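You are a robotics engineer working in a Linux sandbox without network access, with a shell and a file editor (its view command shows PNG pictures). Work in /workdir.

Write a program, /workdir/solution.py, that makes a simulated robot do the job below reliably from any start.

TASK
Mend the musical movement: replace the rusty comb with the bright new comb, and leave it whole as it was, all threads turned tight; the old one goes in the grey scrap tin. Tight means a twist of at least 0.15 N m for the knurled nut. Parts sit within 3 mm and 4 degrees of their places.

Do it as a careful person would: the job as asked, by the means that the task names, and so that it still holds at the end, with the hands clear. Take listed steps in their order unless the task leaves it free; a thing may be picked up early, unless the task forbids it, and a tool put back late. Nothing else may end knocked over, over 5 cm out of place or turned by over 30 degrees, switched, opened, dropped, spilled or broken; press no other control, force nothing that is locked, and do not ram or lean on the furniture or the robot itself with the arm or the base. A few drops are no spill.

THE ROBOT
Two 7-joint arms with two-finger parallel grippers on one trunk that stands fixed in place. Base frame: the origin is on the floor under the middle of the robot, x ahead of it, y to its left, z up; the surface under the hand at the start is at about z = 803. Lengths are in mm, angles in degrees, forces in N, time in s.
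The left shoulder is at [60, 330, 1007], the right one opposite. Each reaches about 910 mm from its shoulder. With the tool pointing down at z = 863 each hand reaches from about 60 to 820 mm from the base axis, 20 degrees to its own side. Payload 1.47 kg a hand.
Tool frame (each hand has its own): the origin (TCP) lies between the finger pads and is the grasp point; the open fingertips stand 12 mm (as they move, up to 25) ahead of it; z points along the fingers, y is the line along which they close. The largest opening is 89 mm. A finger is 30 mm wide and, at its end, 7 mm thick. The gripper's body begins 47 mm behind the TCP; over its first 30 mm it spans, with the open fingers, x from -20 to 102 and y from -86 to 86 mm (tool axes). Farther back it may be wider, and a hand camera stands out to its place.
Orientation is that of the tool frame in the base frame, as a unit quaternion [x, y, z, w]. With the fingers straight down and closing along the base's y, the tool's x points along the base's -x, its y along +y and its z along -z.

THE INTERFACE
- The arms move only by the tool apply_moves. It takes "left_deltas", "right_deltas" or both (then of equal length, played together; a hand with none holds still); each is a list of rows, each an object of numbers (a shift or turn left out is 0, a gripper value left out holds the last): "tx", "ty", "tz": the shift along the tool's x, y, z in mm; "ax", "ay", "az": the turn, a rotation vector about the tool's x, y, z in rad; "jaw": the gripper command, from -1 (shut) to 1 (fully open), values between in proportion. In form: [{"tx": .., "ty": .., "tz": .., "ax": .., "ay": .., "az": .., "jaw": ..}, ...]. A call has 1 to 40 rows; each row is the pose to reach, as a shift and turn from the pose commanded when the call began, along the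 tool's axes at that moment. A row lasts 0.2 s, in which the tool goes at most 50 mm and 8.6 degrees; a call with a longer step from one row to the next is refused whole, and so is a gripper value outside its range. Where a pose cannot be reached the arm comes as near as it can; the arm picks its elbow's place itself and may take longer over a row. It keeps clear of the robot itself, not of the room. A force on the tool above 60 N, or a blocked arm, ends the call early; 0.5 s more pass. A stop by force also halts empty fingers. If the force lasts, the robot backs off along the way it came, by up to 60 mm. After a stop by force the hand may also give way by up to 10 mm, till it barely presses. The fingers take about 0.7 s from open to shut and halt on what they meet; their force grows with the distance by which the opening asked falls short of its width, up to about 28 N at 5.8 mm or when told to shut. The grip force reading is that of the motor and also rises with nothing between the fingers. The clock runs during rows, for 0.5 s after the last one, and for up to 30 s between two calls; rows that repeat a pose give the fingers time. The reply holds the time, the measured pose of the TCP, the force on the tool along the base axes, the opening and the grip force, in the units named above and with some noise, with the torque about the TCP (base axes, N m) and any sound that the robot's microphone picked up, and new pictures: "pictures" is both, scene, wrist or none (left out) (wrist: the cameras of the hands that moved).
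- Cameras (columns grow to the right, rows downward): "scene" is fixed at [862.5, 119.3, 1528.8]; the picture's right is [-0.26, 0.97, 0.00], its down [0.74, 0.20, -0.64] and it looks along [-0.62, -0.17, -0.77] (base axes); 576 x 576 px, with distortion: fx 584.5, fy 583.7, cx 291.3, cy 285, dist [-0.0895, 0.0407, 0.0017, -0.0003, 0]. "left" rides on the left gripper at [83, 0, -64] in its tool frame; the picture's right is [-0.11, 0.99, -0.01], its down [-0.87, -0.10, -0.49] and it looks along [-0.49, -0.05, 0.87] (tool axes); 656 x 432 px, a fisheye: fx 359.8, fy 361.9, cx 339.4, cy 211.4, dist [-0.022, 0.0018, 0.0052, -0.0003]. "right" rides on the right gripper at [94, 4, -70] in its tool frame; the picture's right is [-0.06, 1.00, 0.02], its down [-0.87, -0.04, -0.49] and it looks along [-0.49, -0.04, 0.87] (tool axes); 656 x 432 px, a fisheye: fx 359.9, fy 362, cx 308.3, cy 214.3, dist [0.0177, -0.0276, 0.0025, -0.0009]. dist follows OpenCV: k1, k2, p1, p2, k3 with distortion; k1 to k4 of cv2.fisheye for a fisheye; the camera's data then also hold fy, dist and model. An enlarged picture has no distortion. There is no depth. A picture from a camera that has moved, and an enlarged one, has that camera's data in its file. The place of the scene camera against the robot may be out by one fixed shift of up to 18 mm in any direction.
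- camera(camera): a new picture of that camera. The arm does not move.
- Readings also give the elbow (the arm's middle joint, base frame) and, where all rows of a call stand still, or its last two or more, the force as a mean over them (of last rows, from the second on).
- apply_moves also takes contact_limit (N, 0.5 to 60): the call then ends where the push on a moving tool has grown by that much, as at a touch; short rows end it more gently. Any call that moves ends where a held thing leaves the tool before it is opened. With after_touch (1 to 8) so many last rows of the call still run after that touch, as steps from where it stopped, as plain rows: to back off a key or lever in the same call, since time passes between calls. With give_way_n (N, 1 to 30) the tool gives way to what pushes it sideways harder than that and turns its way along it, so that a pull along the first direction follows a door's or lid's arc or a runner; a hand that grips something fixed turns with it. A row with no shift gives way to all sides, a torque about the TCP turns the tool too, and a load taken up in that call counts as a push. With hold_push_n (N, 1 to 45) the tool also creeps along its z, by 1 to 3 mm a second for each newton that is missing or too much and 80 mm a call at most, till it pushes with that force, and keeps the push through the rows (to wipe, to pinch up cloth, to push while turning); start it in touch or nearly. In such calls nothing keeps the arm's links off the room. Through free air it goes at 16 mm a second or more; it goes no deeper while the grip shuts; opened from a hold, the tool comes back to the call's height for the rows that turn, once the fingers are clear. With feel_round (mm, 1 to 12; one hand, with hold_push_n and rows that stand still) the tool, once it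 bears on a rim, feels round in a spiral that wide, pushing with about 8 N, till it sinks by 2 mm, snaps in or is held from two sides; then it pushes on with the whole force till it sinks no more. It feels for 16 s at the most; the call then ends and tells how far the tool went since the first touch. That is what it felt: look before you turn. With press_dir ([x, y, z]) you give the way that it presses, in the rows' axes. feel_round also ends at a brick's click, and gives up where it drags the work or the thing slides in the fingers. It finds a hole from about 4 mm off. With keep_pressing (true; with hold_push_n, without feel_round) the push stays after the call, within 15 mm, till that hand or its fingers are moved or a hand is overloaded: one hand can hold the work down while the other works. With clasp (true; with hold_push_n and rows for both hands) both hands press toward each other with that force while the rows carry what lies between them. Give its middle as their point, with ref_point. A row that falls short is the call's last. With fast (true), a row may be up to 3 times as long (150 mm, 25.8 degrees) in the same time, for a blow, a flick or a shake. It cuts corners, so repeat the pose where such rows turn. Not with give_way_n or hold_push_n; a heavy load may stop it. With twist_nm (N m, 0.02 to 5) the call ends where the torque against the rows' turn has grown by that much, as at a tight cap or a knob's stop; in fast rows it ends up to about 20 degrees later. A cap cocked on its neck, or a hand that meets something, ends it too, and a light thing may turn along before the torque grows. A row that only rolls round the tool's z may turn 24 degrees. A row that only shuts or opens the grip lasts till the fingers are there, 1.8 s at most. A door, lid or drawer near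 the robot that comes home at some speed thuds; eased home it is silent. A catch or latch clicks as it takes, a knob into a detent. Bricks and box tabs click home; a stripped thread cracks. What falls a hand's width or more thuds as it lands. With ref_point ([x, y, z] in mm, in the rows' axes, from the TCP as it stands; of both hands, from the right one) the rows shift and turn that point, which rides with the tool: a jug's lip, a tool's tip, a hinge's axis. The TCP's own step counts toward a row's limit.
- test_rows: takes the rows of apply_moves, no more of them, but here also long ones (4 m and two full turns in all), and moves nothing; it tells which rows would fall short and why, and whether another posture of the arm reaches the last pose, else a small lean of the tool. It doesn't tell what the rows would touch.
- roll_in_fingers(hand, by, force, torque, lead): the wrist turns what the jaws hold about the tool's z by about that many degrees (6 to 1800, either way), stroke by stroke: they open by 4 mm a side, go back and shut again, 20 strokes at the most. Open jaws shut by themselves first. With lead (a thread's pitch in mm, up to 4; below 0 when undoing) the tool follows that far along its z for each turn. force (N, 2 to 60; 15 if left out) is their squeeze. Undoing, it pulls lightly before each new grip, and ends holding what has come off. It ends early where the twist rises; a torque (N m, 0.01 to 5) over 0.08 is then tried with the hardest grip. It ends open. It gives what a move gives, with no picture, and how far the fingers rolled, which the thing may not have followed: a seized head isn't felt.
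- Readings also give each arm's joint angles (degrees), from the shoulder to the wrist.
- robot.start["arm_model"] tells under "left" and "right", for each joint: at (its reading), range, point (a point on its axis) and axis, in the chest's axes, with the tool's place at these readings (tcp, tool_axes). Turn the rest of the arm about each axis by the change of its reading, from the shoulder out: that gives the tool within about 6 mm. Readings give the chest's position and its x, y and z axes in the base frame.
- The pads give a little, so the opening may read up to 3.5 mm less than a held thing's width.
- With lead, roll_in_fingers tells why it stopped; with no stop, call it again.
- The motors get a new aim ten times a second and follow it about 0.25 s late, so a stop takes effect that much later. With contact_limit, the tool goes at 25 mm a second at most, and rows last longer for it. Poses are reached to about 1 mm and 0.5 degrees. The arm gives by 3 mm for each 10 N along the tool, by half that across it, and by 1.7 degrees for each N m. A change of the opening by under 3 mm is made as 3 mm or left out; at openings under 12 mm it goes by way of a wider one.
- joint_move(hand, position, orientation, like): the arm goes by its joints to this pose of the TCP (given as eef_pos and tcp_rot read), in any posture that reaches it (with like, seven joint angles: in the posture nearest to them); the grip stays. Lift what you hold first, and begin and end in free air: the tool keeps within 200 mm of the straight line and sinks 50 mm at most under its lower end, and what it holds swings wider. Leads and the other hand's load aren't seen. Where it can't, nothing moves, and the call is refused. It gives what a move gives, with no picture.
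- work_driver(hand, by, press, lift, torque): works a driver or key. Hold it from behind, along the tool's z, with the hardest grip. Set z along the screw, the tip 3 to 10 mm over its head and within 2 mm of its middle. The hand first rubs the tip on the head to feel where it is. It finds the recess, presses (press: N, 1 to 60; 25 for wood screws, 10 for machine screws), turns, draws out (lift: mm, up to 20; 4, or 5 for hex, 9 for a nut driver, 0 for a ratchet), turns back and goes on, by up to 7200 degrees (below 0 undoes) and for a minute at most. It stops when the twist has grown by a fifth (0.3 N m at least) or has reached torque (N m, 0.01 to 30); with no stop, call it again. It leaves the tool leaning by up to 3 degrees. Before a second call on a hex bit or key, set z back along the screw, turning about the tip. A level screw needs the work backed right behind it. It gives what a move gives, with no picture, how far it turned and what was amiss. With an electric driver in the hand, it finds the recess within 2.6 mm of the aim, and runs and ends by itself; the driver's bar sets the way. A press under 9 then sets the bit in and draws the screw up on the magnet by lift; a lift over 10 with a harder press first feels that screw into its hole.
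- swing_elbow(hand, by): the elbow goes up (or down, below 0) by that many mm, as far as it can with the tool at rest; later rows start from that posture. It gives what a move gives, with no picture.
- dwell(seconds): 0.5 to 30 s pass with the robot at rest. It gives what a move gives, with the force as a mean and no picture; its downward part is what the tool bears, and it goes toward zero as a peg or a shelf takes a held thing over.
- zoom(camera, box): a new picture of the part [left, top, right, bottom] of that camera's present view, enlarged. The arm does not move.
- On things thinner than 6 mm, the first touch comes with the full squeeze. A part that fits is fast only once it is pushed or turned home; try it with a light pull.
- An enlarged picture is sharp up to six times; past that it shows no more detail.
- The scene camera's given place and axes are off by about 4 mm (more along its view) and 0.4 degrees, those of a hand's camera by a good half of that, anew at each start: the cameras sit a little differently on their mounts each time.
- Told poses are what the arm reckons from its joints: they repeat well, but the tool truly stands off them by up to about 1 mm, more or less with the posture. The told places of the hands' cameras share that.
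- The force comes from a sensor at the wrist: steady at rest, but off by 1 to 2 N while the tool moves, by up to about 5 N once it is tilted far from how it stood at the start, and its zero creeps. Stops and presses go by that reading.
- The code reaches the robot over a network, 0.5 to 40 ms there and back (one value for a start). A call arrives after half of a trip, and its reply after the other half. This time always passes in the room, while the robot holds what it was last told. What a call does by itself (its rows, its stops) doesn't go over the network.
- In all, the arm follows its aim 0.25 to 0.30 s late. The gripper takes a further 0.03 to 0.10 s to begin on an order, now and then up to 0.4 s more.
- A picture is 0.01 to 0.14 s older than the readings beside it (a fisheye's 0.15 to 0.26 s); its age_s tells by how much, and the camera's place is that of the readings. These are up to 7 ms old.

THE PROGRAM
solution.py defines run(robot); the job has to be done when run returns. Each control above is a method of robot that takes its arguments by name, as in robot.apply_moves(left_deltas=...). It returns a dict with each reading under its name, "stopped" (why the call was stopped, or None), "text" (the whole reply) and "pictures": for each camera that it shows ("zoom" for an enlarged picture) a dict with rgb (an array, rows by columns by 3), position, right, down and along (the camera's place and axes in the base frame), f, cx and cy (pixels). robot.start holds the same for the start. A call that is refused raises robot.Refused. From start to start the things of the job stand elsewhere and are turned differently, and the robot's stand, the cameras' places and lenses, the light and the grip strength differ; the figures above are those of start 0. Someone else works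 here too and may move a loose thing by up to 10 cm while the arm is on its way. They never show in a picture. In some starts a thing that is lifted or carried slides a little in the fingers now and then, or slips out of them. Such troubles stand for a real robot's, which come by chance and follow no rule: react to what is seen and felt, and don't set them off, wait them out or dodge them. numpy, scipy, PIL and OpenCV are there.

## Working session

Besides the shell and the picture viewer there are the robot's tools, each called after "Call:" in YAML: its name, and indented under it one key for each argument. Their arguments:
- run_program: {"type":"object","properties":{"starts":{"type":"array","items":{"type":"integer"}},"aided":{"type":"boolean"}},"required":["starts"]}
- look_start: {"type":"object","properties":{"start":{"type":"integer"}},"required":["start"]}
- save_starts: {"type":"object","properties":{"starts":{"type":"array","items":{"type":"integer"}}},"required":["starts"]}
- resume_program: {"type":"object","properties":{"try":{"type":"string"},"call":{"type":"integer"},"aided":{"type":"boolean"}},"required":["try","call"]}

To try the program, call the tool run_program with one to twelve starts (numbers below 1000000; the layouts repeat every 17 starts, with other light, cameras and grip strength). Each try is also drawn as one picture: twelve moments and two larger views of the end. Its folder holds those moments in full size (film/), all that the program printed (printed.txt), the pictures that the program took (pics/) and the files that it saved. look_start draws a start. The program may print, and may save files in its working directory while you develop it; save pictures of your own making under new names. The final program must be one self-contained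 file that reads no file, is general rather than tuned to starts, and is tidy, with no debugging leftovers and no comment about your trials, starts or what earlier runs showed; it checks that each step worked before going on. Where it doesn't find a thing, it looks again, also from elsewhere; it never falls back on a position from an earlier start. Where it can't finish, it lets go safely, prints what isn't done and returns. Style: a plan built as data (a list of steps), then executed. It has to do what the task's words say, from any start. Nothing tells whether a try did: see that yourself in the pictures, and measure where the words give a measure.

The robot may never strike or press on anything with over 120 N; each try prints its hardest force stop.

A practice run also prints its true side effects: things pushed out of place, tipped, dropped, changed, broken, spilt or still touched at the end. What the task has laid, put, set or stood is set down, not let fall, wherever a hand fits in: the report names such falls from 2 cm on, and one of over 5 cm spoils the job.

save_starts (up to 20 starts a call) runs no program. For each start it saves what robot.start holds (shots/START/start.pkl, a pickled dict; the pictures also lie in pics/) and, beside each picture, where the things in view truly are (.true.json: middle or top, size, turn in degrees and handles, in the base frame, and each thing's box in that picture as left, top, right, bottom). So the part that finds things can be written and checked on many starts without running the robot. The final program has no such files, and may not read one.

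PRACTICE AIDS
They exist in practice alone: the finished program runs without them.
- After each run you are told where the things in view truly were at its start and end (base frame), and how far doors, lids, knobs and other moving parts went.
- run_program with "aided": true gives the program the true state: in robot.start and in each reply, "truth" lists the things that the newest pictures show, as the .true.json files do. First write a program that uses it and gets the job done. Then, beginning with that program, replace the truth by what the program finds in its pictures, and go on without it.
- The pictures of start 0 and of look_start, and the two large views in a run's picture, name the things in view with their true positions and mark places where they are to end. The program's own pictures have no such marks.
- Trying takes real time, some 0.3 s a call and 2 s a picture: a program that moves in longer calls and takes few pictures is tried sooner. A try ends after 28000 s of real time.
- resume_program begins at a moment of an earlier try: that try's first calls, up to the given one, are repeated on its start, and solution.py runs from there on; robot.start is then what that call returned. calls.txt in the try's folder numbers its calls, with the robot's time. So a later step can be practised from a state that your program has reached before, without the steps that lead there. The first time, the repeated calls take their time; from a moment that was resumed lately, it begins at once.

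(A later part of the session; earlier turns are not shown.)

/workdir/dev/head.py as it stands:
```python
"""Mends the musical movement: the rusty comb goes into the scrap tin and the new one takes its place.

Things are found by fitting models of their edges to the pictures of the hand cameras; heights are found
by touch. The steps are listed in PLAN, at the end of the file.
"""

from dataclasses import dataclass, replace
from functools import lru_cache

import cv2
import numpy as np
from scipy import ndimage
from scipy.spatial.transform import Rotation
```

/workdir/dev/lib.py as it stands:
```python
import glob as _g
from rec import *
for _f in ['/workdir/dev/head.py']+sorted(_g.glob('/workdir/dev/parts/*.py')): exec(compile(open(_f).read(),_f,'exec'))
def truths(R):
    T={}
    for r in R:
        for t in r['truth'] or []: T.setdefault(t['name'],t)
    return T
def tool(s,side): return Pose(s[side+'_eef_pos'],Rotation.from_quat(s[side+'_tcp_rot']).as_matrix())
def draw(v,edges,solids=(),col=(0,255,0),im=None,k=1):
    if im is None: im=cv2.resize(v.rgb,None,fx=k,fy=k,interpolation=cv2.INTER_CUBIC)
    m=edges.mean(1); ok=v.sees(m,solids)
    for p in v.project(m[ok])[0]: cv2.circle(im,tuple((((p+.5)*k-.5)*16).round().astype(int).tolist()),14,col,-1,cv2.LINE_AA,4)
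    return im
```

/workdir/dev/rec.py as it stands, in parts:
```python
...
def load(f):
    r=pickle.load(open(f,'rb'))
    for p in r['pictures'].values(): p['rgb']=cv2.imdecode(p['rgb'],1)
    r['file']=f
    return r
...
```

View /workdir/dev/v.png

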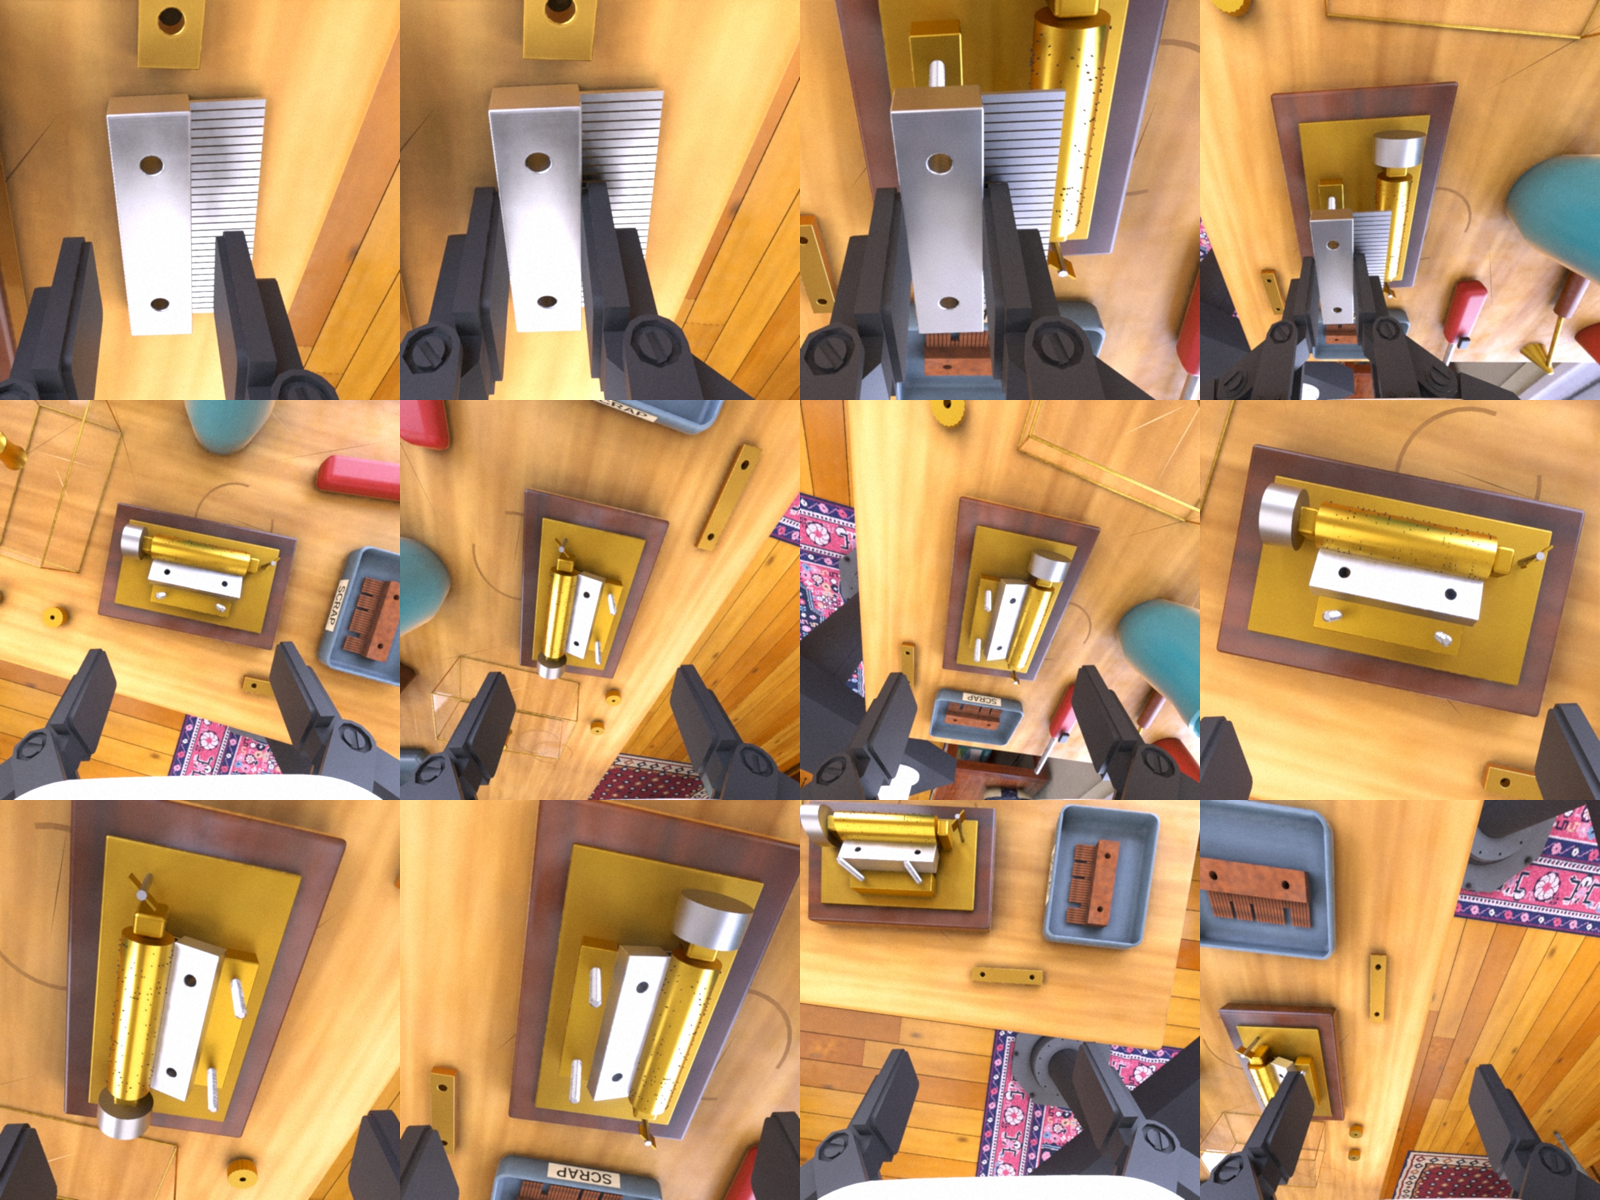

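```bash
cd /workdir; python3 - <<'E'
import glob,json
out={}
for f in glob.glob('shots/*/pics/*scene*.true.json')+glob.glob('shots/*/*scene*.true.json'):
    d=json.load(open(f)); L=d if isinstance(d,list) else d.get('things',d)
    for t in L:
        if 'new comb' in t.get('name',''): out[int(f.split('/')[1])]=t['size']
print(sorted((k,v[0]) for k,v in out.items()))
print(t)
E
cd dev; ls; cat build.sh resume.py st.py drops.py
```

```text
[(0, 83.0), (1, 86.0), (2, 82.0), (3, 84.0), (4, 87.0), (5, 85.0), (6, 86.0), (7, 86.0), (8, 85.0), (9, 82.0), (10, 82.0), (11, 83.0), (12, 84.0), (13, 88.0), (14, 82.0), (15, 81.0), (16, 86.0), (17, 83.0), (18, 86.0), (19, 82.0), (20, 84.0), (21, 87.0), (22, 85.0), (23, 86.0), (24, 86.0), (25, 85.0), (26, 82.0), (27, 82.0), (28, 83.0), (29, 84.0), (30, 88.0), (31, 82.0), (32, 81.0), (33, 86.0), (34, 83.0), (51, 83.0), (68, 83.0)]
{'name': 'candle snuffer', 'centre': [593.0, -287.0, 821.0], 'size': [235.0, 39.0, 38.0], 'yaw': -123.0, 'tilt': 0, 'foot_top_z': [802.0, 841.0], 'handles': [[632.0, -227.0, 813.0]], 'box': [0, 302, 45, 437]}
base0.py
build.sh
cands.log
cands.pkl
cands.py
data.py
drops.py
e.py
e1.py
e2.py
ed.py
fall.py
fall_bar.txt
fall_comb.txt
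fall_cover.txt
feats.log
feats.pkl
feats.py
final_031.py
fing.py
found.pkl
guard.py
head.py
hooks.py
last_full.py
lib.py
m1.png
m2.png
mont.py
ortho0.py
ov.py
parts
parts_021
parts_025
parts_026b
parts_029
parts_031
pl.py
plan_t.py
rec.py
resume.py
rounds.py
sc.py
slides.py
sm.py
sol_018.py
st.py
sumry.py
t.py
t192.py
t2_.py
t_.py
t_a.py
tables.py
tb.py
tight.py
truth.py
undo.py
v.png
v2.png
v_bar.png
v_comb.png
v_cover.png
x_179.py
#!/bin/sh
cd /workdir
if [ "$1" = final ]; then cat dev/head.py dev/parts/*.py > solution.py
else cat dev/head.py dev/parts/*.py dev/guard.py dev/hooks.py > solution.py; [ -n "$1" ] && printf '%s\n' "$1" >> solution.py; fi
python3 -c "import solution" && python3 -m pyflakes solution.py 2>/dev/null; wc -l solution.py
"""resume.py RUN CALL 'step title' [extra.py]: dev build that goes on from a recorded state"""
import sys,glob,pickle,base64,zlib,subprocess,re
from lib import load
import numpy as np
run,call,title=sys.argv[1],int(sys.argv[2]),sys.argv[3]
ns=[int(f[-7:-4]) for f in sorted(glob.glob(f'../runs/{run}/rec/*.pkl'))]
n=max(k for k in ns if k<=call+1) if len(sys.argv)<6 else int(sys.argv[5])
s=pickle.load(open(f'../runs/{run}/rec/{n:03d}.pkl','rb'))['state']
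lens={m[1]:np.array(m[2].split(),float) for m in re.finditer(r'lens (\w+) \[(.*?)\]',open(f'../runs/{run}/log.txt').read())}
am=pickle.load(open('/workdir/shots/0/start.pkl','rb'))['arm_model']
blob=base64.b64encode(zlib.compress(pickle.dumps((s,lens,am,pickle.load(open(f'../runs/{run}/table.pkl','rb')))))).decode()
dz=-1.4 if int(run[:3])<=20 else 0
extra=open(sys.argv[4]).read() if len(sys.argv)>4 and sys.argv[4]!='-' else ''
subprocess.run(['sh','build.sh','CALLS, SECS = 700, 2400'])
open('../solution.py','a').write(f'''
import base64 as _b64, zlib as _z
_S,_LENS,_AM,_TAB=_pickle.loads(_z.decompress(_b64.b64decode("{blob}")))
_minit=Mender.__init__
def _mi(m,robot):
    st=dict(robot.start); st['arm_model']=_AM; st['pictures']={{c:robot._r.camera(camera=c)['pictures'][c] for c in ('left','right')}}
    if 'left_eef_pos' not in st: st.update({{k:v for k,v in robot._r.dwell(seconds=0.5).items() if k!='pictures'}})
    robot.start=st; robot._last=st; _minit(m,robot); b=m.bench
    by={{t.name:t for t in (b.movement,b.tin,*b.parts.values())}}; by.update({{a.side:a for a in m.arms}})
    for a in m.arms: a.lens_error=_LENS[a.side]; a.resting=bool(np.linalg.norm(a.pose.p[:2]-[300,420*a.outward])<10); _log('  lens',a.side,a.lens_error)
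    for k,(p,R,sc,c) in _S['things'].items():
        t=by[k]; t.local=Pose(p,R); t.scale=sc; t.carrier=by.get(c)
        if c in('left','right'): t.carrier.held=t; t.carrier.grip=usual_grips(t)[0]
        t.lost=k in _S.get('lost',())
    t=Table.__new__(Table); t.z=_S['z']
    t.points=grid(*[t.CORNER[k]+t.CELL*np.arange(t.CELLS[k]) for k in (0,1)],[t.z]).reshape(*t.CELLS,3)
    for k,v in _TAB.items(): setattr(t,k,v if k=='bare' else v.astype(float))
    if not hasattr(t,'firm'): t.firm=np.where(t.bare,t.inland,0)
    b.table=t; _pickle.dump(_TAB,open('table.pkl','wb'))
    if {dz}: b.lay_table_at(t.z+{dz})
    for a in m.arms:
        try: a.check_grip()
        except Trouble: pass
Mender.__init__=_mi
PLAN=[('recover',Mender.recover)]+PLAN[[p[0] for p in PLAN].index({title!r}):]
'''+extra)
from lib import *
import json
np.set_printoptions(suppress=True,linewidth=200,precision=2)
class Rb: start=pickle.load(open('/workdir/shots/0/start.pkl','rb'))
def state(run,n):
    """mender and view as they were at picture n"""
    r=load(f'/workdir/runs/{run}/rec/{n:03d}.pkl'); m=Mender(Rb); b=m.bench; s=r['state']
    for a in m.arms: a.note(r['last']); a.aim=a.pose
    arm=[a for a in m.arms if a.side==s['side']][0]; arm.lens_error=s['lens_error']
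    by={t.name:t for t in (b.movement,b.tin,*b.parts.values())}; by.update({a.side:a for a in m.arms})
    for k,(p,R,sc,c) in s['things'].items():
        t=by[k]; t.local=Pose(p,R); t.scale=sc; t.carrier=by.get(c)
        if c in('left','right'): t.carrier.held=t
    t=Table.__new__(Table); t.z=s['z']
    if t.z:
        t.points=grid(*[t.CORNER[k]+t.CELL*np.arange(t.CELLS[k]) for k in (0,1)],[t.z]).reshape(*t.CELLS,3)
        for k,v in pickle.load(open(f'/workdir/runs/{run}/table.pkl','rb')).items(): setattr(t,k,v if k=='bare' else v.astype(float))
        if not hasattr(t,'firm'): t.firm=np.where(t.bare,t.inland,0)
        b.table=t
    v=arm.view_of(list(r['pictures'].values())[0]); v.truth=r['truth']
    return m,arm,v
def overlay(m,v,names=None,k=1):
    im=None
    for t in m.bench.things:
        if names is None or t.name in names: im=draw(v,t.pose(t.edges),im=im,k=k)
    return im
def save(ims,cols=3,h=480):
    ims=[cv2.resize(i,(int(i.shape[1]*h/i.shape[0]),h),interpolation=cv2.INTER_AREA) for i in ims]
    rows=[np.hstack(ims[i:i+cols]) for i in range(0,len(ims),cols)]; W=max(r.shape[1] for r in rows)
    cv2.imwrite('/workdir/dev/v.png',np.vstack([np.pad(r,((0,0),(0,W-r.shape[1]),(0,0))) for r in rows])[...,::-1])
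def tr(v,name): return [(t['centre'],t['yaw'],t['tilt']) for t in v.truth or [] if name in t['name'] and 'centre' in t]

# ======== drop injection
_rng = np.random.default_rng()
_STEPS = [p[0] for p in PLAN if p[1] in (Mender.set_aside, Mender.scrap, Mender.fit)]
_TODO = set(_rng.choice(_STEPS, NDROP, replace=False))
_carry = Mender.carry_over
def _carry2(m, arm, goals):
    if _G.tag not in _TODO or arm.held.lost: return _carry(m, arm, goals)
    _TODO.discard(_G.tag); t = arm.held; b = m.bench
    got = []; arm.follow = lambda poses: got.extend(poses)
    try: _carry(m, arm, goals)
    finally: del arm.follow
    d = np.cumsum([0] + [a.distance_to(c) for a, c in zip(got, got[1:])])
    k = int(np.clip(np.searchsorted(d, _rng.uniform(0.1, 0.9) * d[-1]), 2, 36)); got = (got + [got[-1]] * 3)[:k + 2]
    rows = []
    for pose in got:
        s = arm.aim.inverse() @ pose; rows.append(dict(zip(ROW_KEYS, np.r_[s.p, Rotation.from_matrix(s.R).as_rotvec()].round(5).tolist())))
    rows[k - 1]['jaw'] = 2 * (t.width + 14) / 89 - 1
    arm.note(arm.robot.apply_moves(**{arm.side + '_deltas': rows})); arm.aim = arm.pose
    _log('DROP', t.name, 'at local', b.movement.pose.inverse()((got[k] @ t.local).p).round())
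    arm.set_jaws(0)
    raise Trouble('not dropped')
Mender.carry_over = _carry2
```

```bash
cd /workdir/dev; cat parts/90_plan.py; cat debug*.py 2>/dev/null | head -130
```

```text
# ----------------------------------------------------------------- the plan

PLAN = [
    ("take the hands out of the way", Mender.withdraw),
    ("find the things on the table", Mender.survey),
    ("feel the height of the table", Mender.touch_table),
    ("measure the movement", Mender.measure_movement),
    ("take off the cover", Mender.set_aside, "cover"),
    ("undo the first nut", Mender.unscrew, "first nut"),
    ("set the first nut aside", Mender.set_aside, "first nut"),
    ("undo the second nut", Mender.unscrew, "second nut"),
    ("set the second nut aside", Mender.set_aside, "second nut"),
    ("take off the clamp bar", Mender.set_aside, "clamp bar"),
    ("put the rusty comb in the tin", Mender.scrap, "rusty comb"),
    ("fit the new comb", Mender.fit, "new comb"),
    ("put the clamp bar back", Mender.fit, "clamp bar"),
    ("put the second nut on its stud", Mender.fit, "second nut"),
    ("tighten the second nut", Mender.tighten, "second nut"),
    ("put the first nut on its stud", Mender.fit, "first nut"),
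    ("tighten the first nut", Mender.tighten, "first nut"),
    ("put the cover back", Mender.fit, "cover"),
    ("take the hands away", Mender.withdraw),
]
GIVING_UP = [
    ("set down what is held", Mender.empty_hands),
    ("let go", Mender.open_hands),
    ("take the hands away", Mender.withdraw),
]
ATTEMPTS = 7


def carry_out(robot, mender, title, skill, *arguments):
    """Tries one step a few times; tells whether it worked."""
    for attempt in range(ATTEMPTS):
        try:
            if attempt:
                mender.recover()
            skill(mender, *arguments)
            return True
        except (Trouble, robot.Refused, ValueError, cv2.error) as trouble:
            print(f"{title}: {trouble}")
    return False


def run(robot):
    mender = Mender(robot)
    for index, step in enumerate(PLAN):
        if not carry_out(robot, mender, *step):
            for last_step in GIVING_UP:
                carry_out(robot, mender, *last_step)
            print("Not done:", "; ".join(title for title, *_ in PLAN[index:]))
            return
    print("The movement is mended.")
```

```bash
cd /workdir/dev
cat guard.py hooks.py; sh build.sh 'CALLS, SECS = 560, 3600'
```

```text
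import time as _time, pickle as _pickle, os as _os
class Guard:
    """development watchdog and recorder"""
    def __init__(s, robot, calls=250, secs=900):
        s._r = robot; s._n = 0; s._calls = calls; s._t0 = _time.time(); s._secs = secs
        s.start = robot.start; s.Refused = robot.Refused; s.tag = ''; s.state = None; s.truth = None; s.toolx = None; s._last = robot.start
        _os.makedirs('rec', exist_ok=True); s._log = open('moves.txt', 'w'); s._save(robot.start)
    def _save(s, rep):
        if rep.get('pictures'):
            s.truth = rep.get('truth')
            pics = {c: dict(p, rgb=cv2.imencode('.png', p['rgb'])[1]) for c, p in rep['pictures'].items()}
            _pickle.dump(dict(pictures=pics, truth=rep.get('truth'), tag=s.tag, state=s.state, last={k: v for k, v in s._last.items() if k not in ('pictures', 'truth', 'text')}), open(f'rec/{s._n:03d}.pkl', 'wb'))
    def __getattr__(s, name):
        f = getattr(s._r, name)
        def call(**kw):
            s._n += 1
            if s._n > s._calls or _time.time() - s._t0 > s._secs: raise SystemError('watchdog')
            rep = f(**kw)
            if 'left_eef_pos' in rep: s._last = rep
            for h in ('left', 'right'):
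                if h + '_deltas' in kw:
                    print(s._n, h, 't', rep['time'], 'real', round(_time.time() - s._t0), 'rows', len(kw[h + '_deltas']), {k: v for k, v in kw.items() if 'deltas' not in k}, 'p', rep[h+'_eef_pos'], 'F', rep[h+'_contact_force'], 'M', rep[h+'_moment'], 'open', rep[h+'_opening'], 'J', rep[h+'_joint angles'], rep['stopped'] or '', {k: v for k, v in rep.items() if 'sound' in k or 'hear' in k} or '', file=s._log, flush=True)
            s._save(rep)
            return rep
        return call


# ======== development hooks
def _log(*a): print(_G._n if _G else 0, *a, file=_LOG, flush=True)
_G = None; _LOG = None; _TRUTH = {}
def _fmt(p): return f"({p.p[0]:.1f} {p.p[1]:.1f} {p.p[2]:.1f} y{p.yaw:.1f} t{p.tilt:.1f})"
def _wrap(cls, name, after):
    f = getattr(cls, name)
    def g(*a, **k):
        r = f(*a, **k); after(r, *a, **k); return r
    setattr(cls, name, g)
def _after_fit(r, b, views, thing, guess, spread, *a):
    d = guess.inverse() @ r[1]; _FITS.append(f"{r[0]:.2f}")
_FITS = []
def _after_rec(r, b, view, thing, *a, **k):
    extra = ''
    if isinstance(thing.carrier, Arm): extra = 'inhand ' + _fmt(thing.local)
    elif thing.carrier: extra = 'local ' + _fmt(thing.seat.inverse() @ thing.local)
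    ts = [t for t in _G.truth or [] if thing.name.split()[-1] in t['name'] and 'foot_top_z' in t and 'walnut' not in t['name']]
    if ts:
        c = thing.pose(thing.limits.mean(0) * [1, 1, 0]); t = min(ts, key=lambda t: np.linalg.norm(np.r_[t['centre'][:2], t['foot_top_z'][0]] - c))
        e = c - np.r_[t['centre'][:2], t['foot_top_z'][0]]; e = e @ turn('z', heading(view.pose.p - c) if np.linalg.norm((view.pose.p - c)[:2]) > 30 and False else heading(-view.pose.R[:, 1] * 0 + _G.toolx))
        extra += f" ERR {e[0]:.1f} {e[1]:.1f} {e[2]:.1f} y{wrap(thing.pose.yaw - t['yaw']):.0f} T{t['tilt']}"
    _log('  see', thing.name, r, ' '.join(_FITS), _fmt(thing.pose), f'hue {thing.hue(view, thing.pose):.2f}', extra); _FITS.clear()
_wrap(Bench, 'fit', _after_fit); _wrap(Bench, 'recognise', _after_rec); _wrap(Bench, 'recognise_seated', _after_rec); _wrap(Bench, 'recognise_held', _after_rec); _wrap(Bench, 'gauge', lambda r, b, v, t: _after_rec('gauge', b, v, t))
def _after_tumbled(r, b, views, t, mid, rad, least):
    best = f"{max(_LIKE):.2f}"; _LIKE.clear(); _FITS.clear(); _FITS.append(f'r{rad} best {best} up {t.pose.R[2, 2]:.2f} {getattr(t.carrier, "name", "")}'); _after_rec(r, b, views[0], t)
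_wrap(Bench, 'recognise_tumbled', _after_tumbled)
_wrap(Room, 'any_grip', lambda r, room, *a: _log('  any', r and (r[0].side, f'w {r[1].width:.1f} cost {r[1].cost:.0f} block {room.blocking(r[1]):.0f}', _fmt(room.thing.pose @ r[1].tool), [round(c) for c, _ in attitudes(room.thing, r[1], a[2])]), 'cpu', round(_time.process_time())))
_wrap(Bench, 'discover', lambda r, b, v, t, z: _log('  discover', t.name, r, _fmt(t.pose) if r else ''))
_wrap(Bench, 'measure_movement', lambda r, b, v: (_log('  measure', r, _FITS, b.movement.scale[0], _fmt(b.movement.pose)), _FITS.clear()))
_wrap(Arm, 'calibrate', lambda r, a, *x: _log('  lens', a.side, a.lens_error.round(2)))
_wrap(Mender, 'pull_tight', lambda r, m, a: _log('  twist', r))
_wrap(Mender, 'lower', lambda r, m, a, g, *x: _log('  lower', a.held.name, round(r, 1), _fmt(g), f'up {g.R[2, 2]:.2f} tool tilt {a.pose.tilt:.0f}' if g.R[2, 2] < 0.99 else ''))
_wrap(Mender, 'close_on', lambda tool, m, a, t, g: _log('  grip', t.name, a.side, a.opening, f'w {g.width:.1f} roll {a.roll(tool):.0f} tilt {tool.tilt:.0f} stretch {a.stretch(tool):.0f} dz {a.pose.p[2]-tool.p[2]:.1f}'))
_look = Arm.look
def _look2(self, points=None):
    b = _M.bench; _G.toolx = self.pose.R[:, 0]
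    _G.state = dict(side=self.side, lens_error=self.lens_error, z=b.table.z if b.table else None, lost=[t.name for t in b.things if t.lost],
        things={t.name: (t.local.p, t.local.R, t.scale, getattr(t.carrier, 'name', None) or getattr(t.carrier, 'side', None)) for t in b.things})
    return _look(self, points)
Arm.look = _look2
_carry_out = carry_out
def carry_out(robot, mender, title, *a):
    global _M
    _M = mender; robot.tag = title; _log('STEP', title, 't', robot._last['time'], 'real', round(_time.time() - robot._t0), 'cpu', round(_time.process_time()))
    print('#', title, file=robot._log)
    if title == 'measure the movement':
        t = mender.bench.table; _pickle.dump(dict(firm=t.firm.astype('f2'), inland=t.inland.astype('f2'), heights=t.heights.astype('u1')), open('table.pkl', 'wb'))
    return _carry_out(robot, mender, title, *a)
_Trouble_init = Trouble.__init__
def _tinit(self, *a): _Trouble_init(self, *a); _log('TROUBLE', *a)
Trouble.__init__ = _tinit
_run = run
def run(robot):
    global _G, _LOG
    _LOG = open('log.txt', 'w'); _G = Guard(robot, CALLS, SECS)
    _run(_G)
    _log('END t', _G._last['time'], 'real', round(_time.time() - _G._t0), 'cpu', round(_time.process_time()))
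CALLS, SECS = 1100, 4000
_LIKE = []; _wrap(Bench, 'likeness', lambda r, *a: _LIKE.append(r[0]))
2015 solution.py
```

Call:
run_program:
  starts: [219,209]
  aided: true

```text
start 219: the program crashed; ended at 282 s after 129 calls; force stops 0; side effects: none; picture: runs/033_start219/film.png
truly, at the start (base frame, mm): bright new comb middle [378.0, 29.0, 810.0], turned -30.0 degrees; brass clamp bar middle [598.0, -38.0, 857.0], turned -176.0 degrees; clear dust cover middle [600.0, -61.0, 865.0], turned -176.0 degrees; knurled nut middle [624.0, -36.0, 867.0], turned -176.0 degrees; knurled nut middle [572.0, -40.0, 867.0], turned -176.0 degrees; rusty comb middle [599.0, -48.0, 848.0], turned -176.0 degrees; scrap tin top [392.0, -99.0, 808.0], turned 174.0 degrees; lighter trigger middle [418.0, -237.0, 834.0], slid to -0.0 (shut 0.0, open 3.0); long gas lighter middle [387.0, -239.0, 816.0], turned -177.0 degrees; grey scrap tin middle [392.0, -99.0, 815.0], turned 174.0 degrees; candle snuffer middle [405.0, -337.0, 823.0], turned 159.0 degrees; plant jug middle [597.0, -268.0, 864.0], turned -58.0 degrees; musical movement middle [600.0, -61.0, 837.0], turned -176.0 degrees; pillar candle middle [485.0, -484.0, 851.0], turned 110.0 degrees; pillar candle middle [269.0, -523.0, 837.0], turned 137.0 degrees
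truly, at the end (base frame, mm): bright new comb middle [378.0, 29.0, 810.0], turned -30.0 degrees; brass clamp bar middle [597.0, -38.0, 857.0], turned -175.0 degrees; clear dust cover middle [738.0, -180.0, 844.0], turned -163.0 degrees; knurled nut middle [623.0, -36.0, 867.0], turned -175.0 degrees; knurled nut middle [485.0, -101.0, 811.0], turned 126.0 degrees; rusty comb middle [598.0, -48.0, 848.0], turned -175.0 degrees; scrap tin top [392.0, -99.0, 808.0], turned 174.0 degrees; grey scrap tin middle [392.0, -99.0, 815.0], turned 174.0 degrees; musical movement middle [599.0, -62.0, 837.0], turned -175.0 degrees; long gas lighter middle [387.0, -239.0, 816.0], turned -177.0 degrees; lighter trigger middle [418.0, -237.0, 834.0], slid to -0.0 (shut 0.0, open 3.0); plant jug middle [597.0, -268.0, 864.0], turned -58.0 degrees; candle snuffer middle [405.0, -337.0, 823.0], turned 159.0 degrees; music box crank middle [647.0, -364.0, 829.0], turned to -0.0 degrees (shut 0.0, open 360.0); pillar candle middle [485.0, -484.0, 851.0], turned 110.0 degrees; music box lid middle [770.0, -364.0, 885.0], turned to -0.0 degrees (shut 0.0, open 100.0)
truly, parts that move: lighter trigger slides from 0 (shut) to 3 (open) mm: -0 at the start, -0 to -0 on the way, -0 at the end; music box crank turns from 0 (shut) to 360 (open) degrees: -0 at the start, -0 to -0 on the way, -0 at the end; music box lid turns from 0 (shut) to 100 (open) degrees: -0 at the start, -0 to -0 on the way, -0 at the end; typewriter stop key slides from 0 (shut) to 12 (open) mm: -0 at the start, -0 to -0 on the way, -0 at the end; typewriter space bar slides from 0 (shut) to 10 (open) mm: -0 at the start, -0 to -0 on the way, -0 at the end
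Traceback (most recent call last):
  File "solution.py", line 2011, in run
    _run(_G)
    ~~~~^^^^
  File "solution.py", line 1921, in run
    if not carry_out(robot, mender, *step):
           ~~~~~~~~~^^^^^^^^^^^^^^^^^^^^^^
  File "solution.py", line 2003, in carry_out
    return _carry_out(robot, mender, title, *a)
  File "solution.py", line 1911, in carry_out
    skill(mender, *arguments)
    ~~~~~^^^^^^^^^^^^^^^^^^^^
  File "solution.py", line 1795, in set_aside
    self.set_down(self.take(part, self.parking), self.parking)
    ~~~~~~~~~~~~~^^^^^^^^^^^^^^^^^^^^^^^^^^^^^^^^^^^^^^^^^^^^^
  File "solution.py", line 1676, in set_down
    return self.locate(arm, thing)
           ~~~~~~~~~~~^^^^^^^^^^^^
  File "solution.py", line 1476, in locate
    return not bench.is_overturned(view, thing)
               ~~~~~~~~~~~~~~~~~~~^^^^^^^^^^^^^
  File "solution.py", line 996, in is_overturned
    upright, *others = (self.fit([view], thing, guess, LYING, edges=thing.all_edges)
    ^^^^^^^^^^^^^^^^
  File "solution.py", line 996, in <genexpr>
    upright, *others = (self.fit([view], thing, guess, LYING, edges=thing.all_edges)
                        ~~~~~~~~^^^^^^^^^^^^^^^^^^^^^^^^^^^^^^^^^^^^^^^^^^^^^^^^^^^^
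  File "solution.py", line 1963, in g
    r = f(*a, **k); after(r, *a, **k); return r
                    ~~~~~^^^^^^^^^^^^
TypeError: _after_fit() got an unexpected keyword argument 'edges'

start 209: the program crashed; ended at 285 s after 132 calls; force stops 0; side effects: the hand isn't clear of movement nut1; picture: runs/033_start209/film.png
truly, at the start (base frame, mm): bright new comb middle [559.0, 122.0, 812.0], turned -136.0 degrees; brass clamp bar middle [596.0, 23.0, 862.0], turned -135.0 degrees; clear dust cover middle [614.0, 6.0, 870.0], turned -135.0 degrees; knurled nut middle [615.0, 43.0, 872.0], turned -135.0 degrees; knurled nut middle [577.0, 4.0, 873.0], turned 69.0 degrees; rusty comb middle [604.0, 16.0, 852.0], turned -135.0 degrees; scrap tin top [469.0, -141.0, 810.0], turned 133.0 degrees; grey scrap tin middle [469.0, -141.0, 817.0], turned 133.0 degrees; musical movement middle [614.0, 6.0, 841.0], turned -135.0 degrees; lighter trigger middle [575.0, -235.0, 837.0], slid to -0.0 (shut 0.0, open 3.0); long gas lighter middle [554.0, -259.0, 818.0], turned -131.0 degrees; plant jug middle [749.0, -128.0, 867.0], turned -61.0 degrees
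truly, at the end (base frame, mm): bright new comb middle [559.0, 122.0, 812.0], turned -136.0 degrees; brass clamp bar middle [595.0, 23.0, 862.0], turned -135.0 degrees; clear dust cover middle [779.0, 91.0, 848.0], turned -51.0 degrees; knurled nut middle [614.0, 42.0, 872.0], turned -135.0 degrees; knurled nut middle [666.0, 169.0, 813.0], turned 104.0 degrees; rusty comb middle [602.0, 16.0, 852.0], turned -135.0 degrees; scrap tin top [469.0, -141.0, 810.0], turned 133.0 degrees; musical movement middle [612.0, 6.0, 841.0], turned -135.0 degrees; plant jug middle [749.0, -128.0, 867.0], turned -61.0 degrees; grey scrap tin middle [469.0, -141.0, 817.0], turned 133.0 degrees; music box lid middle [927.0, -97.0, 888.0], turned to -0.0 degrees (shut 0.0, open 100.0); walnut music box middle [929.0, -96.0, 844.0], turned -82.0 degrees; long gas lighter middle [554.0, -259.0, 818.0], turned -131.0 degrees; lighter trigger middle [575.0, -235.0, 837.0], slid to -0.0 (shut 0.0, open 3.0); typewriter stop key middle [1097.0, 121.0, 852.0], slid to -0.0 (shut 0.0, open 11.0); typewriter comma key middle [1112.0, 142.0, 852.0], slid to -0.0 (shut 0.0, open 11.0)
truly, parts that move: lighter trigger slides from 0 (shut) to 3 (open) mm: -0 at the start, -0 to -0 on the way, -0 at the end; music box lid turns from 0 (shut) to 100 (open) degrees: -0 at the start, -0 to -0 on the way, -0 at the end; music box crank turns from 0 (shut) to 360 (open) degrees: -0 at the start, -0 to -0 on the way, -0 at the end; typewriter stop key slides from 0 (shut) to 11 (open) mm: -0 at the start, -0 to -0 on the way, -0 at the end; typewriter comma key slides from 0 (shut) to 11 (open) mm: -0 at the start, -0 to -0 on the way, -0 at the end; typewriter L key slides from 0 (shut) to 11 (open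) mm: -0 at the start, -0 to -0 on the way, -0 at the end; typewriter P key slides from 0 (shut) to 11 (open) mm: -0 at the start, -0 to -0 on the way, -0 at the end; typewriter M key slides from 0 (shut) to 11 (open) mm: -0 at the start, -0 to -0 on the way, -0 at the end
Traceback (most recent call last):
  File "solution.py", line 2011, in run
    _run(_G)
    ~~~~^^^^
  File "solution.py", line 1921, in run
    if not carry_out(robot, mender, *step):
           ~~~~~~~~~^^^^^^^^^^^^^^^^^^^^^^
  File "solution.py", line 2003, in carry_out
    return _carry_out(robot, mender, title, *a)
  File "solution.py", line 1911, in carry_out
    skill(mender, *arguments)
    ~~~~~^^^^^^^^^^^^^^^^^^^^
  File "solution.py", line 1795, in set_aside
    self.set_down(self.take(part, self.parking), self.parking)
    ~~~~~~~~~~~~~^^^^^^^^^^^^^^^^^^^^^^^^^^^^^^^^^^^^^^^^^^^^^
  File "solution.py", line 1676, in set_down
    return self.locate(arm, thing)
           ~~~~~~~~~~~^^^^^^^^^^^^
  File "solution.py", line 1476, in locate
    return not bench.is_overturned(view, thing)
               ~~~~~~~~~~~~~~~~~~~^^^^^^^^^^^^^
  File "solution.py", line 996, in is_overturned
    upright, *others = (self.fit([view], thing, guess, LYING, edges=thing.all_edges)
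    ^^^^^^^^^^^^^^^^
  File "solution.py", line 996, in <genexpr>
    upright, *others = (self.fit([view], thing, guess, LYING, edges=thing.all_edges)
                        ~~~~~~~~^^^^^^^^^^^^^^^^^^^^^^^^^^^^^^^^^^^^^^^^^^^^^^^^^^^^
  File "solution.py", line 1963, in g
    r = f(*a, **k); after(r, *a, **k); return r
                    ~~~~~^^^^^^^^^^^^
TypeError: _after_fit() got an unexpected keyword argument 'edges'
```

```bash
cd /workdir/dev; sed -i 's/def _after_fit(r, b, views, thing, guess, spread, \*a):/def _after_fit(r, b, views, thing, guess, spread, *a, **k):/' hooks.py; sh build.sh 'CALLS, SECS = 560, 3600'; cat sm.py; cat parts/30_camera.py | sed -n '60,176p'
```

```text
2015 solution.py
from st import *
run='026_start184'
fs=[int(f[-7:-4]) for f in sorted(glob.glob(f'../runs/{run}/rec/???.pkl'))]
ns=[n for n in fs if 188<n<=202]; S=[state(run,n) for n in ns]; m=S[-1][0]; b=m.bench; p=b.parts['rusty comb']
print(ns,b.recognise_tumbled([s[2] for s in S],p,np.r_[p.middle[:2],b.table.z],100,0.55),p.pose.p)
m,a,v=state('028_start194',38); print(m.bench.recognise(v,m.bench.movement))
        for share in (-0.7, 0, 0.7):
            middle = ends.mean(1) + share * (ends[:, 1] - ends[:, 0])
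            probes = (middle[:, None] + steps[:, None] * normal[:, None]).astype(np.float32)
            profile = profile + cv2.remap(self.shade, probes, None, cv2.INTER_CUBIC,
                                          borderMode=cv2.BORDER_REPLICATE) / 3
        slope = np.linalg.norm((profile[:, 2:] - profile[:, :-2]) / (profile.mean(1, keepdims=True) + 0.25), axis=-1)
        before, here, after, steps = slope[:, :-2], slope[:, 1:-1], slope[:, 2:], steps[2:-2]
        peaks = here * ((here >= before) & (here > after))
        best = np.arange(len(edges)), np.argmax(np.sqrt(peaks) * np.exp(-0.5 * (steps / reach) ** 2), 1)
        fine = 0.25 * (after[best] - before[best]) / np.maximum(2 * here[best] - before[best] - after[best], 1e-6)
        spots = ends.mean(1) + (steps[best[1]] + np.clip(fine, -0.5, 0.5))[:, None] * normal
        return spots, normal, peaks[best] ** 2 / (peaks[best] ** 2 + 0.05 ** 2)


def fit_edges(sights, spread, reaches, solids=lambda values: (), strict=False):
    """Finds the values with which a model's edges lie on those of the pictures.

    sights(values) lists views with their edges, solids(values) what may hide them; spread tells
    how far from zero each value may well be. Gives the values and the share of edges that fit;
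    if strict, the edges that run across count as much in it as those that run along.
    """
    spread = np.array(spread, float)
    values = np.zeros(len(spread))
    for reach in reaches:
        targets = []
        for index, (view, edges) in enumerate(sights(values * spread)):
            seen = view.sees(edges.mean(1), solids(values * spread))
            if seen.sum() >= 0.2 * len(edges):
                size = view.pixel_size(edges.mean((0, 1)))
                targets.append((index, seen, max(0.7, 0.25 / size),
                                *view.edges_near(edges[seen], max(reach / size, 2 * reach, 1.5))))
        if not targets:
            return values * spread, 0.0

        def misses(trial):
            now = sights(trial * spread)
            return np.concatenate([np.sum((now[i][0].project(now[i][1][seen].mean(1))[0] - spots) * normal, 1) / slack
                                   for i, seen, slack, spots, normal, _ in targets])

        clear, miss = np.concatenate([t[-1] for t in targets]), misses(values)
        slopes = np.transpose([(misses(values + 0.02 * d) - miss) / 0.02 for d in np.eye(len(values))])
        change = np.zeros(len(values))
        for width in (6, 3, 2, 1, 1):
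            weighted = slopes.T * clear / (1 + ((miss + slopes @ change) / (1.5 * width)) ** 2) ** 2
            change = -np.linalg.solve(weighted @ slopes + 4 * np.eye(len(values)), weighted @ miss + 4 * values)
        values = values + change
    normals = np.concatenate([t[-2] for t in targets])
    rarity = np.sum(normals @ np.linalg.pinv(normals.T @ normals) * normals, 1)
    return values * spread, np.average(clear * np.exp(-0.25 * misses(values) ** 2), weights=rarity if strict else None)


def match_edges(view, edges, guess, radius, yaws, cell, count=1):
    """The best shifts and turns, in the plane of the guess, for edges that lie in level layers."""
    steps = int(radius / cell) + 1
    margin = int(np.linalg.norm(edges[..., :2], axis=-1).max() / cell) + 2
    axis = np.arange(-steps - margin, steps + margin + 1) * cell
    heights, layer_of = np.unique(edges[:, 0, 2].round(2), return_inverse=True)
    ways, layers = np.arange(16) * 2 * np.pi / 16, []
    for z in heights:
        points = guess(grid(axis, axis, [z])).reshape(len(axis), len(axis), 3)
        flat = np.log(view.colours(points, 0.5 * cell / view.pixel_size(guess.p)) + 0.25)
        gx, gy = (cv2.Sobel(flat, -1, *order) / 8 for order in ((0, 1), (1, 0)))
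        weight = (view.sees(points) / ((gx * gx + gy * gy).sum(-1) + 0.06 ** 2)).astype(np.float32)
        c, s = (cv2.GaussianBlur(g.sum(-1) * weight, (0, 0), 0.7) for g in (gy * gy - gx * gx, -2 * gx * gy))
        layers.append([c * float(np.cos(way)) + s * float(np.sin(way)) for way in ways])
    side = 2 * steps + 1
    best, best_yaw = np.full((side, side), -np.inf), np.zeros((side, side))
    for yaw in yaws:
        turned = edges @ turn("z", yaw).T
        cells = np.round(turned.mean(1)[:, :2] / cell).astype(int) + margin
        bins = np.round(heading((turned[:, 1] - turned[:, 0]).T) / 180 * len(ways)).astype(int) % len(ways)
        total = np.zeros((side, side), np.float32)
        for (i, j), layer, way in zip(cells, layer_of, bins):
            total += layers[layer][way][i:i + side, j:j + side]
        best_yaw[total > best] = yaw
        best = np.maximum(best, total)
    tops = sorted(np.argwhere(best == ndimage.maximum_filter(best, 5)).tolist(), key=lambda ij: -best[tuple(ij)])
    return [(best[i, j] / len(edges), guess @ level([(i - steps) * cell, (j - steps) * cell, 0], best_yaw[i, j]))
            for i, j in tops[:count]]


def edge_space(views, points, cell, directions):
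    """For each direction: how clearly the views show an edge that runs that way through each point."""
    middle, ways, answers = points.mean(0), np.arange(12) * np.pi / 6, []
    for view in views:
        shrink = min(1.0, 5 * view.pixel_size(middle) / cell)
        image = cv2.resize(np.log(view.shade + 0.25), None, fx=shrink, fy=shrink, interpolation=cv2.INTER_AREA)
        gx, gy = (cv2.Sobel(image, -1, *order) / 8 for order in ((1, 0), (0, 1)))
        c, s, size = (cv2.GaussianBlur(g.sum(-1), (0, 0), 1.0)
                      for g in (gy * gy - gx * gx, -2 * gx * gy, gx * gx + gy * gy))
        u, v = np.clip((view.project(points)[0] + 0.5) * shrink, 0, np.subtract(c.shape[::-1], 1)).astype(int).T
        seen = view.sees(points[::4]).repeat(4)[:len(points)]
        maps = [np.maximum(0, (c * np.cos(way) + s * np.sin(way)) / (size + 0.04 ** 2)) ** 2 for way in ways]
        maps = [np.where(seen, 100 * cv2.dilate(m, np.ones((7, 7)))[v, u], 20).astype(np.uint8) for m in maps]
        slants = heading((view.project(middle + directions)[0] - view.project(middle)[0]).T)
        answers.append([maps[round(slant / 15) % 12] for slant in slants])
    return [np.mean(layers, 0).astype(np.int16) for layers in zip(*answers)]


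def match_in_space(views, templates, middle, radius, height, cell, solids):
    """For each template, a list of edges: its best score and where it has it, in a space that stands on the middle."""
    margin = max(np.linalg.norm(edges, axis=-1).max() for edges in templates[::7]) + 2 * cell
    across = np.arange(-radius - margin / 2, radius + margin / 2, cell)
    points = middle + grid(np.arange(-margin, height + margin, 1.5 * cell), across, across)[:, ::-1]
    directions = unit(np.array([[np.cos(a), np.sin(a), np.tan(b)] for a, b in np.radians(
        np.concatenate([grid(range(0, 180, 15), [0, 25, -25]), grid(range(0, 360, 30), [55]), [[0, 89]]]))]))
    free = (points[:, 2] > middle[2] - cell) & (gap_to(points, solids) > 0.3 * cell)
    space = [layer * free for layer in edge_space(views, points, cell, directions)]
    low, high = np.searchsorted(points[:, 2], [middle[2], middle[2] + height])
    found = []
    for edges in templates:
        shifts = np.round(edges.mean(1) / [cell, cell, 1.5 * cell]).astype(int) @ len(across) ** np.arange(3)
        total = np.zeros(high - low, np.int16)
        for shift, way in zip(shifts, np.abs((edges[:, 1] - edges[:, 0]) @ directions.T).argmax(1)):
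            total += space[way][low + shift:high + shift]
        found.append((total.max() / len(edges) / 100, points[low + total.argmax()]))
    return found
```

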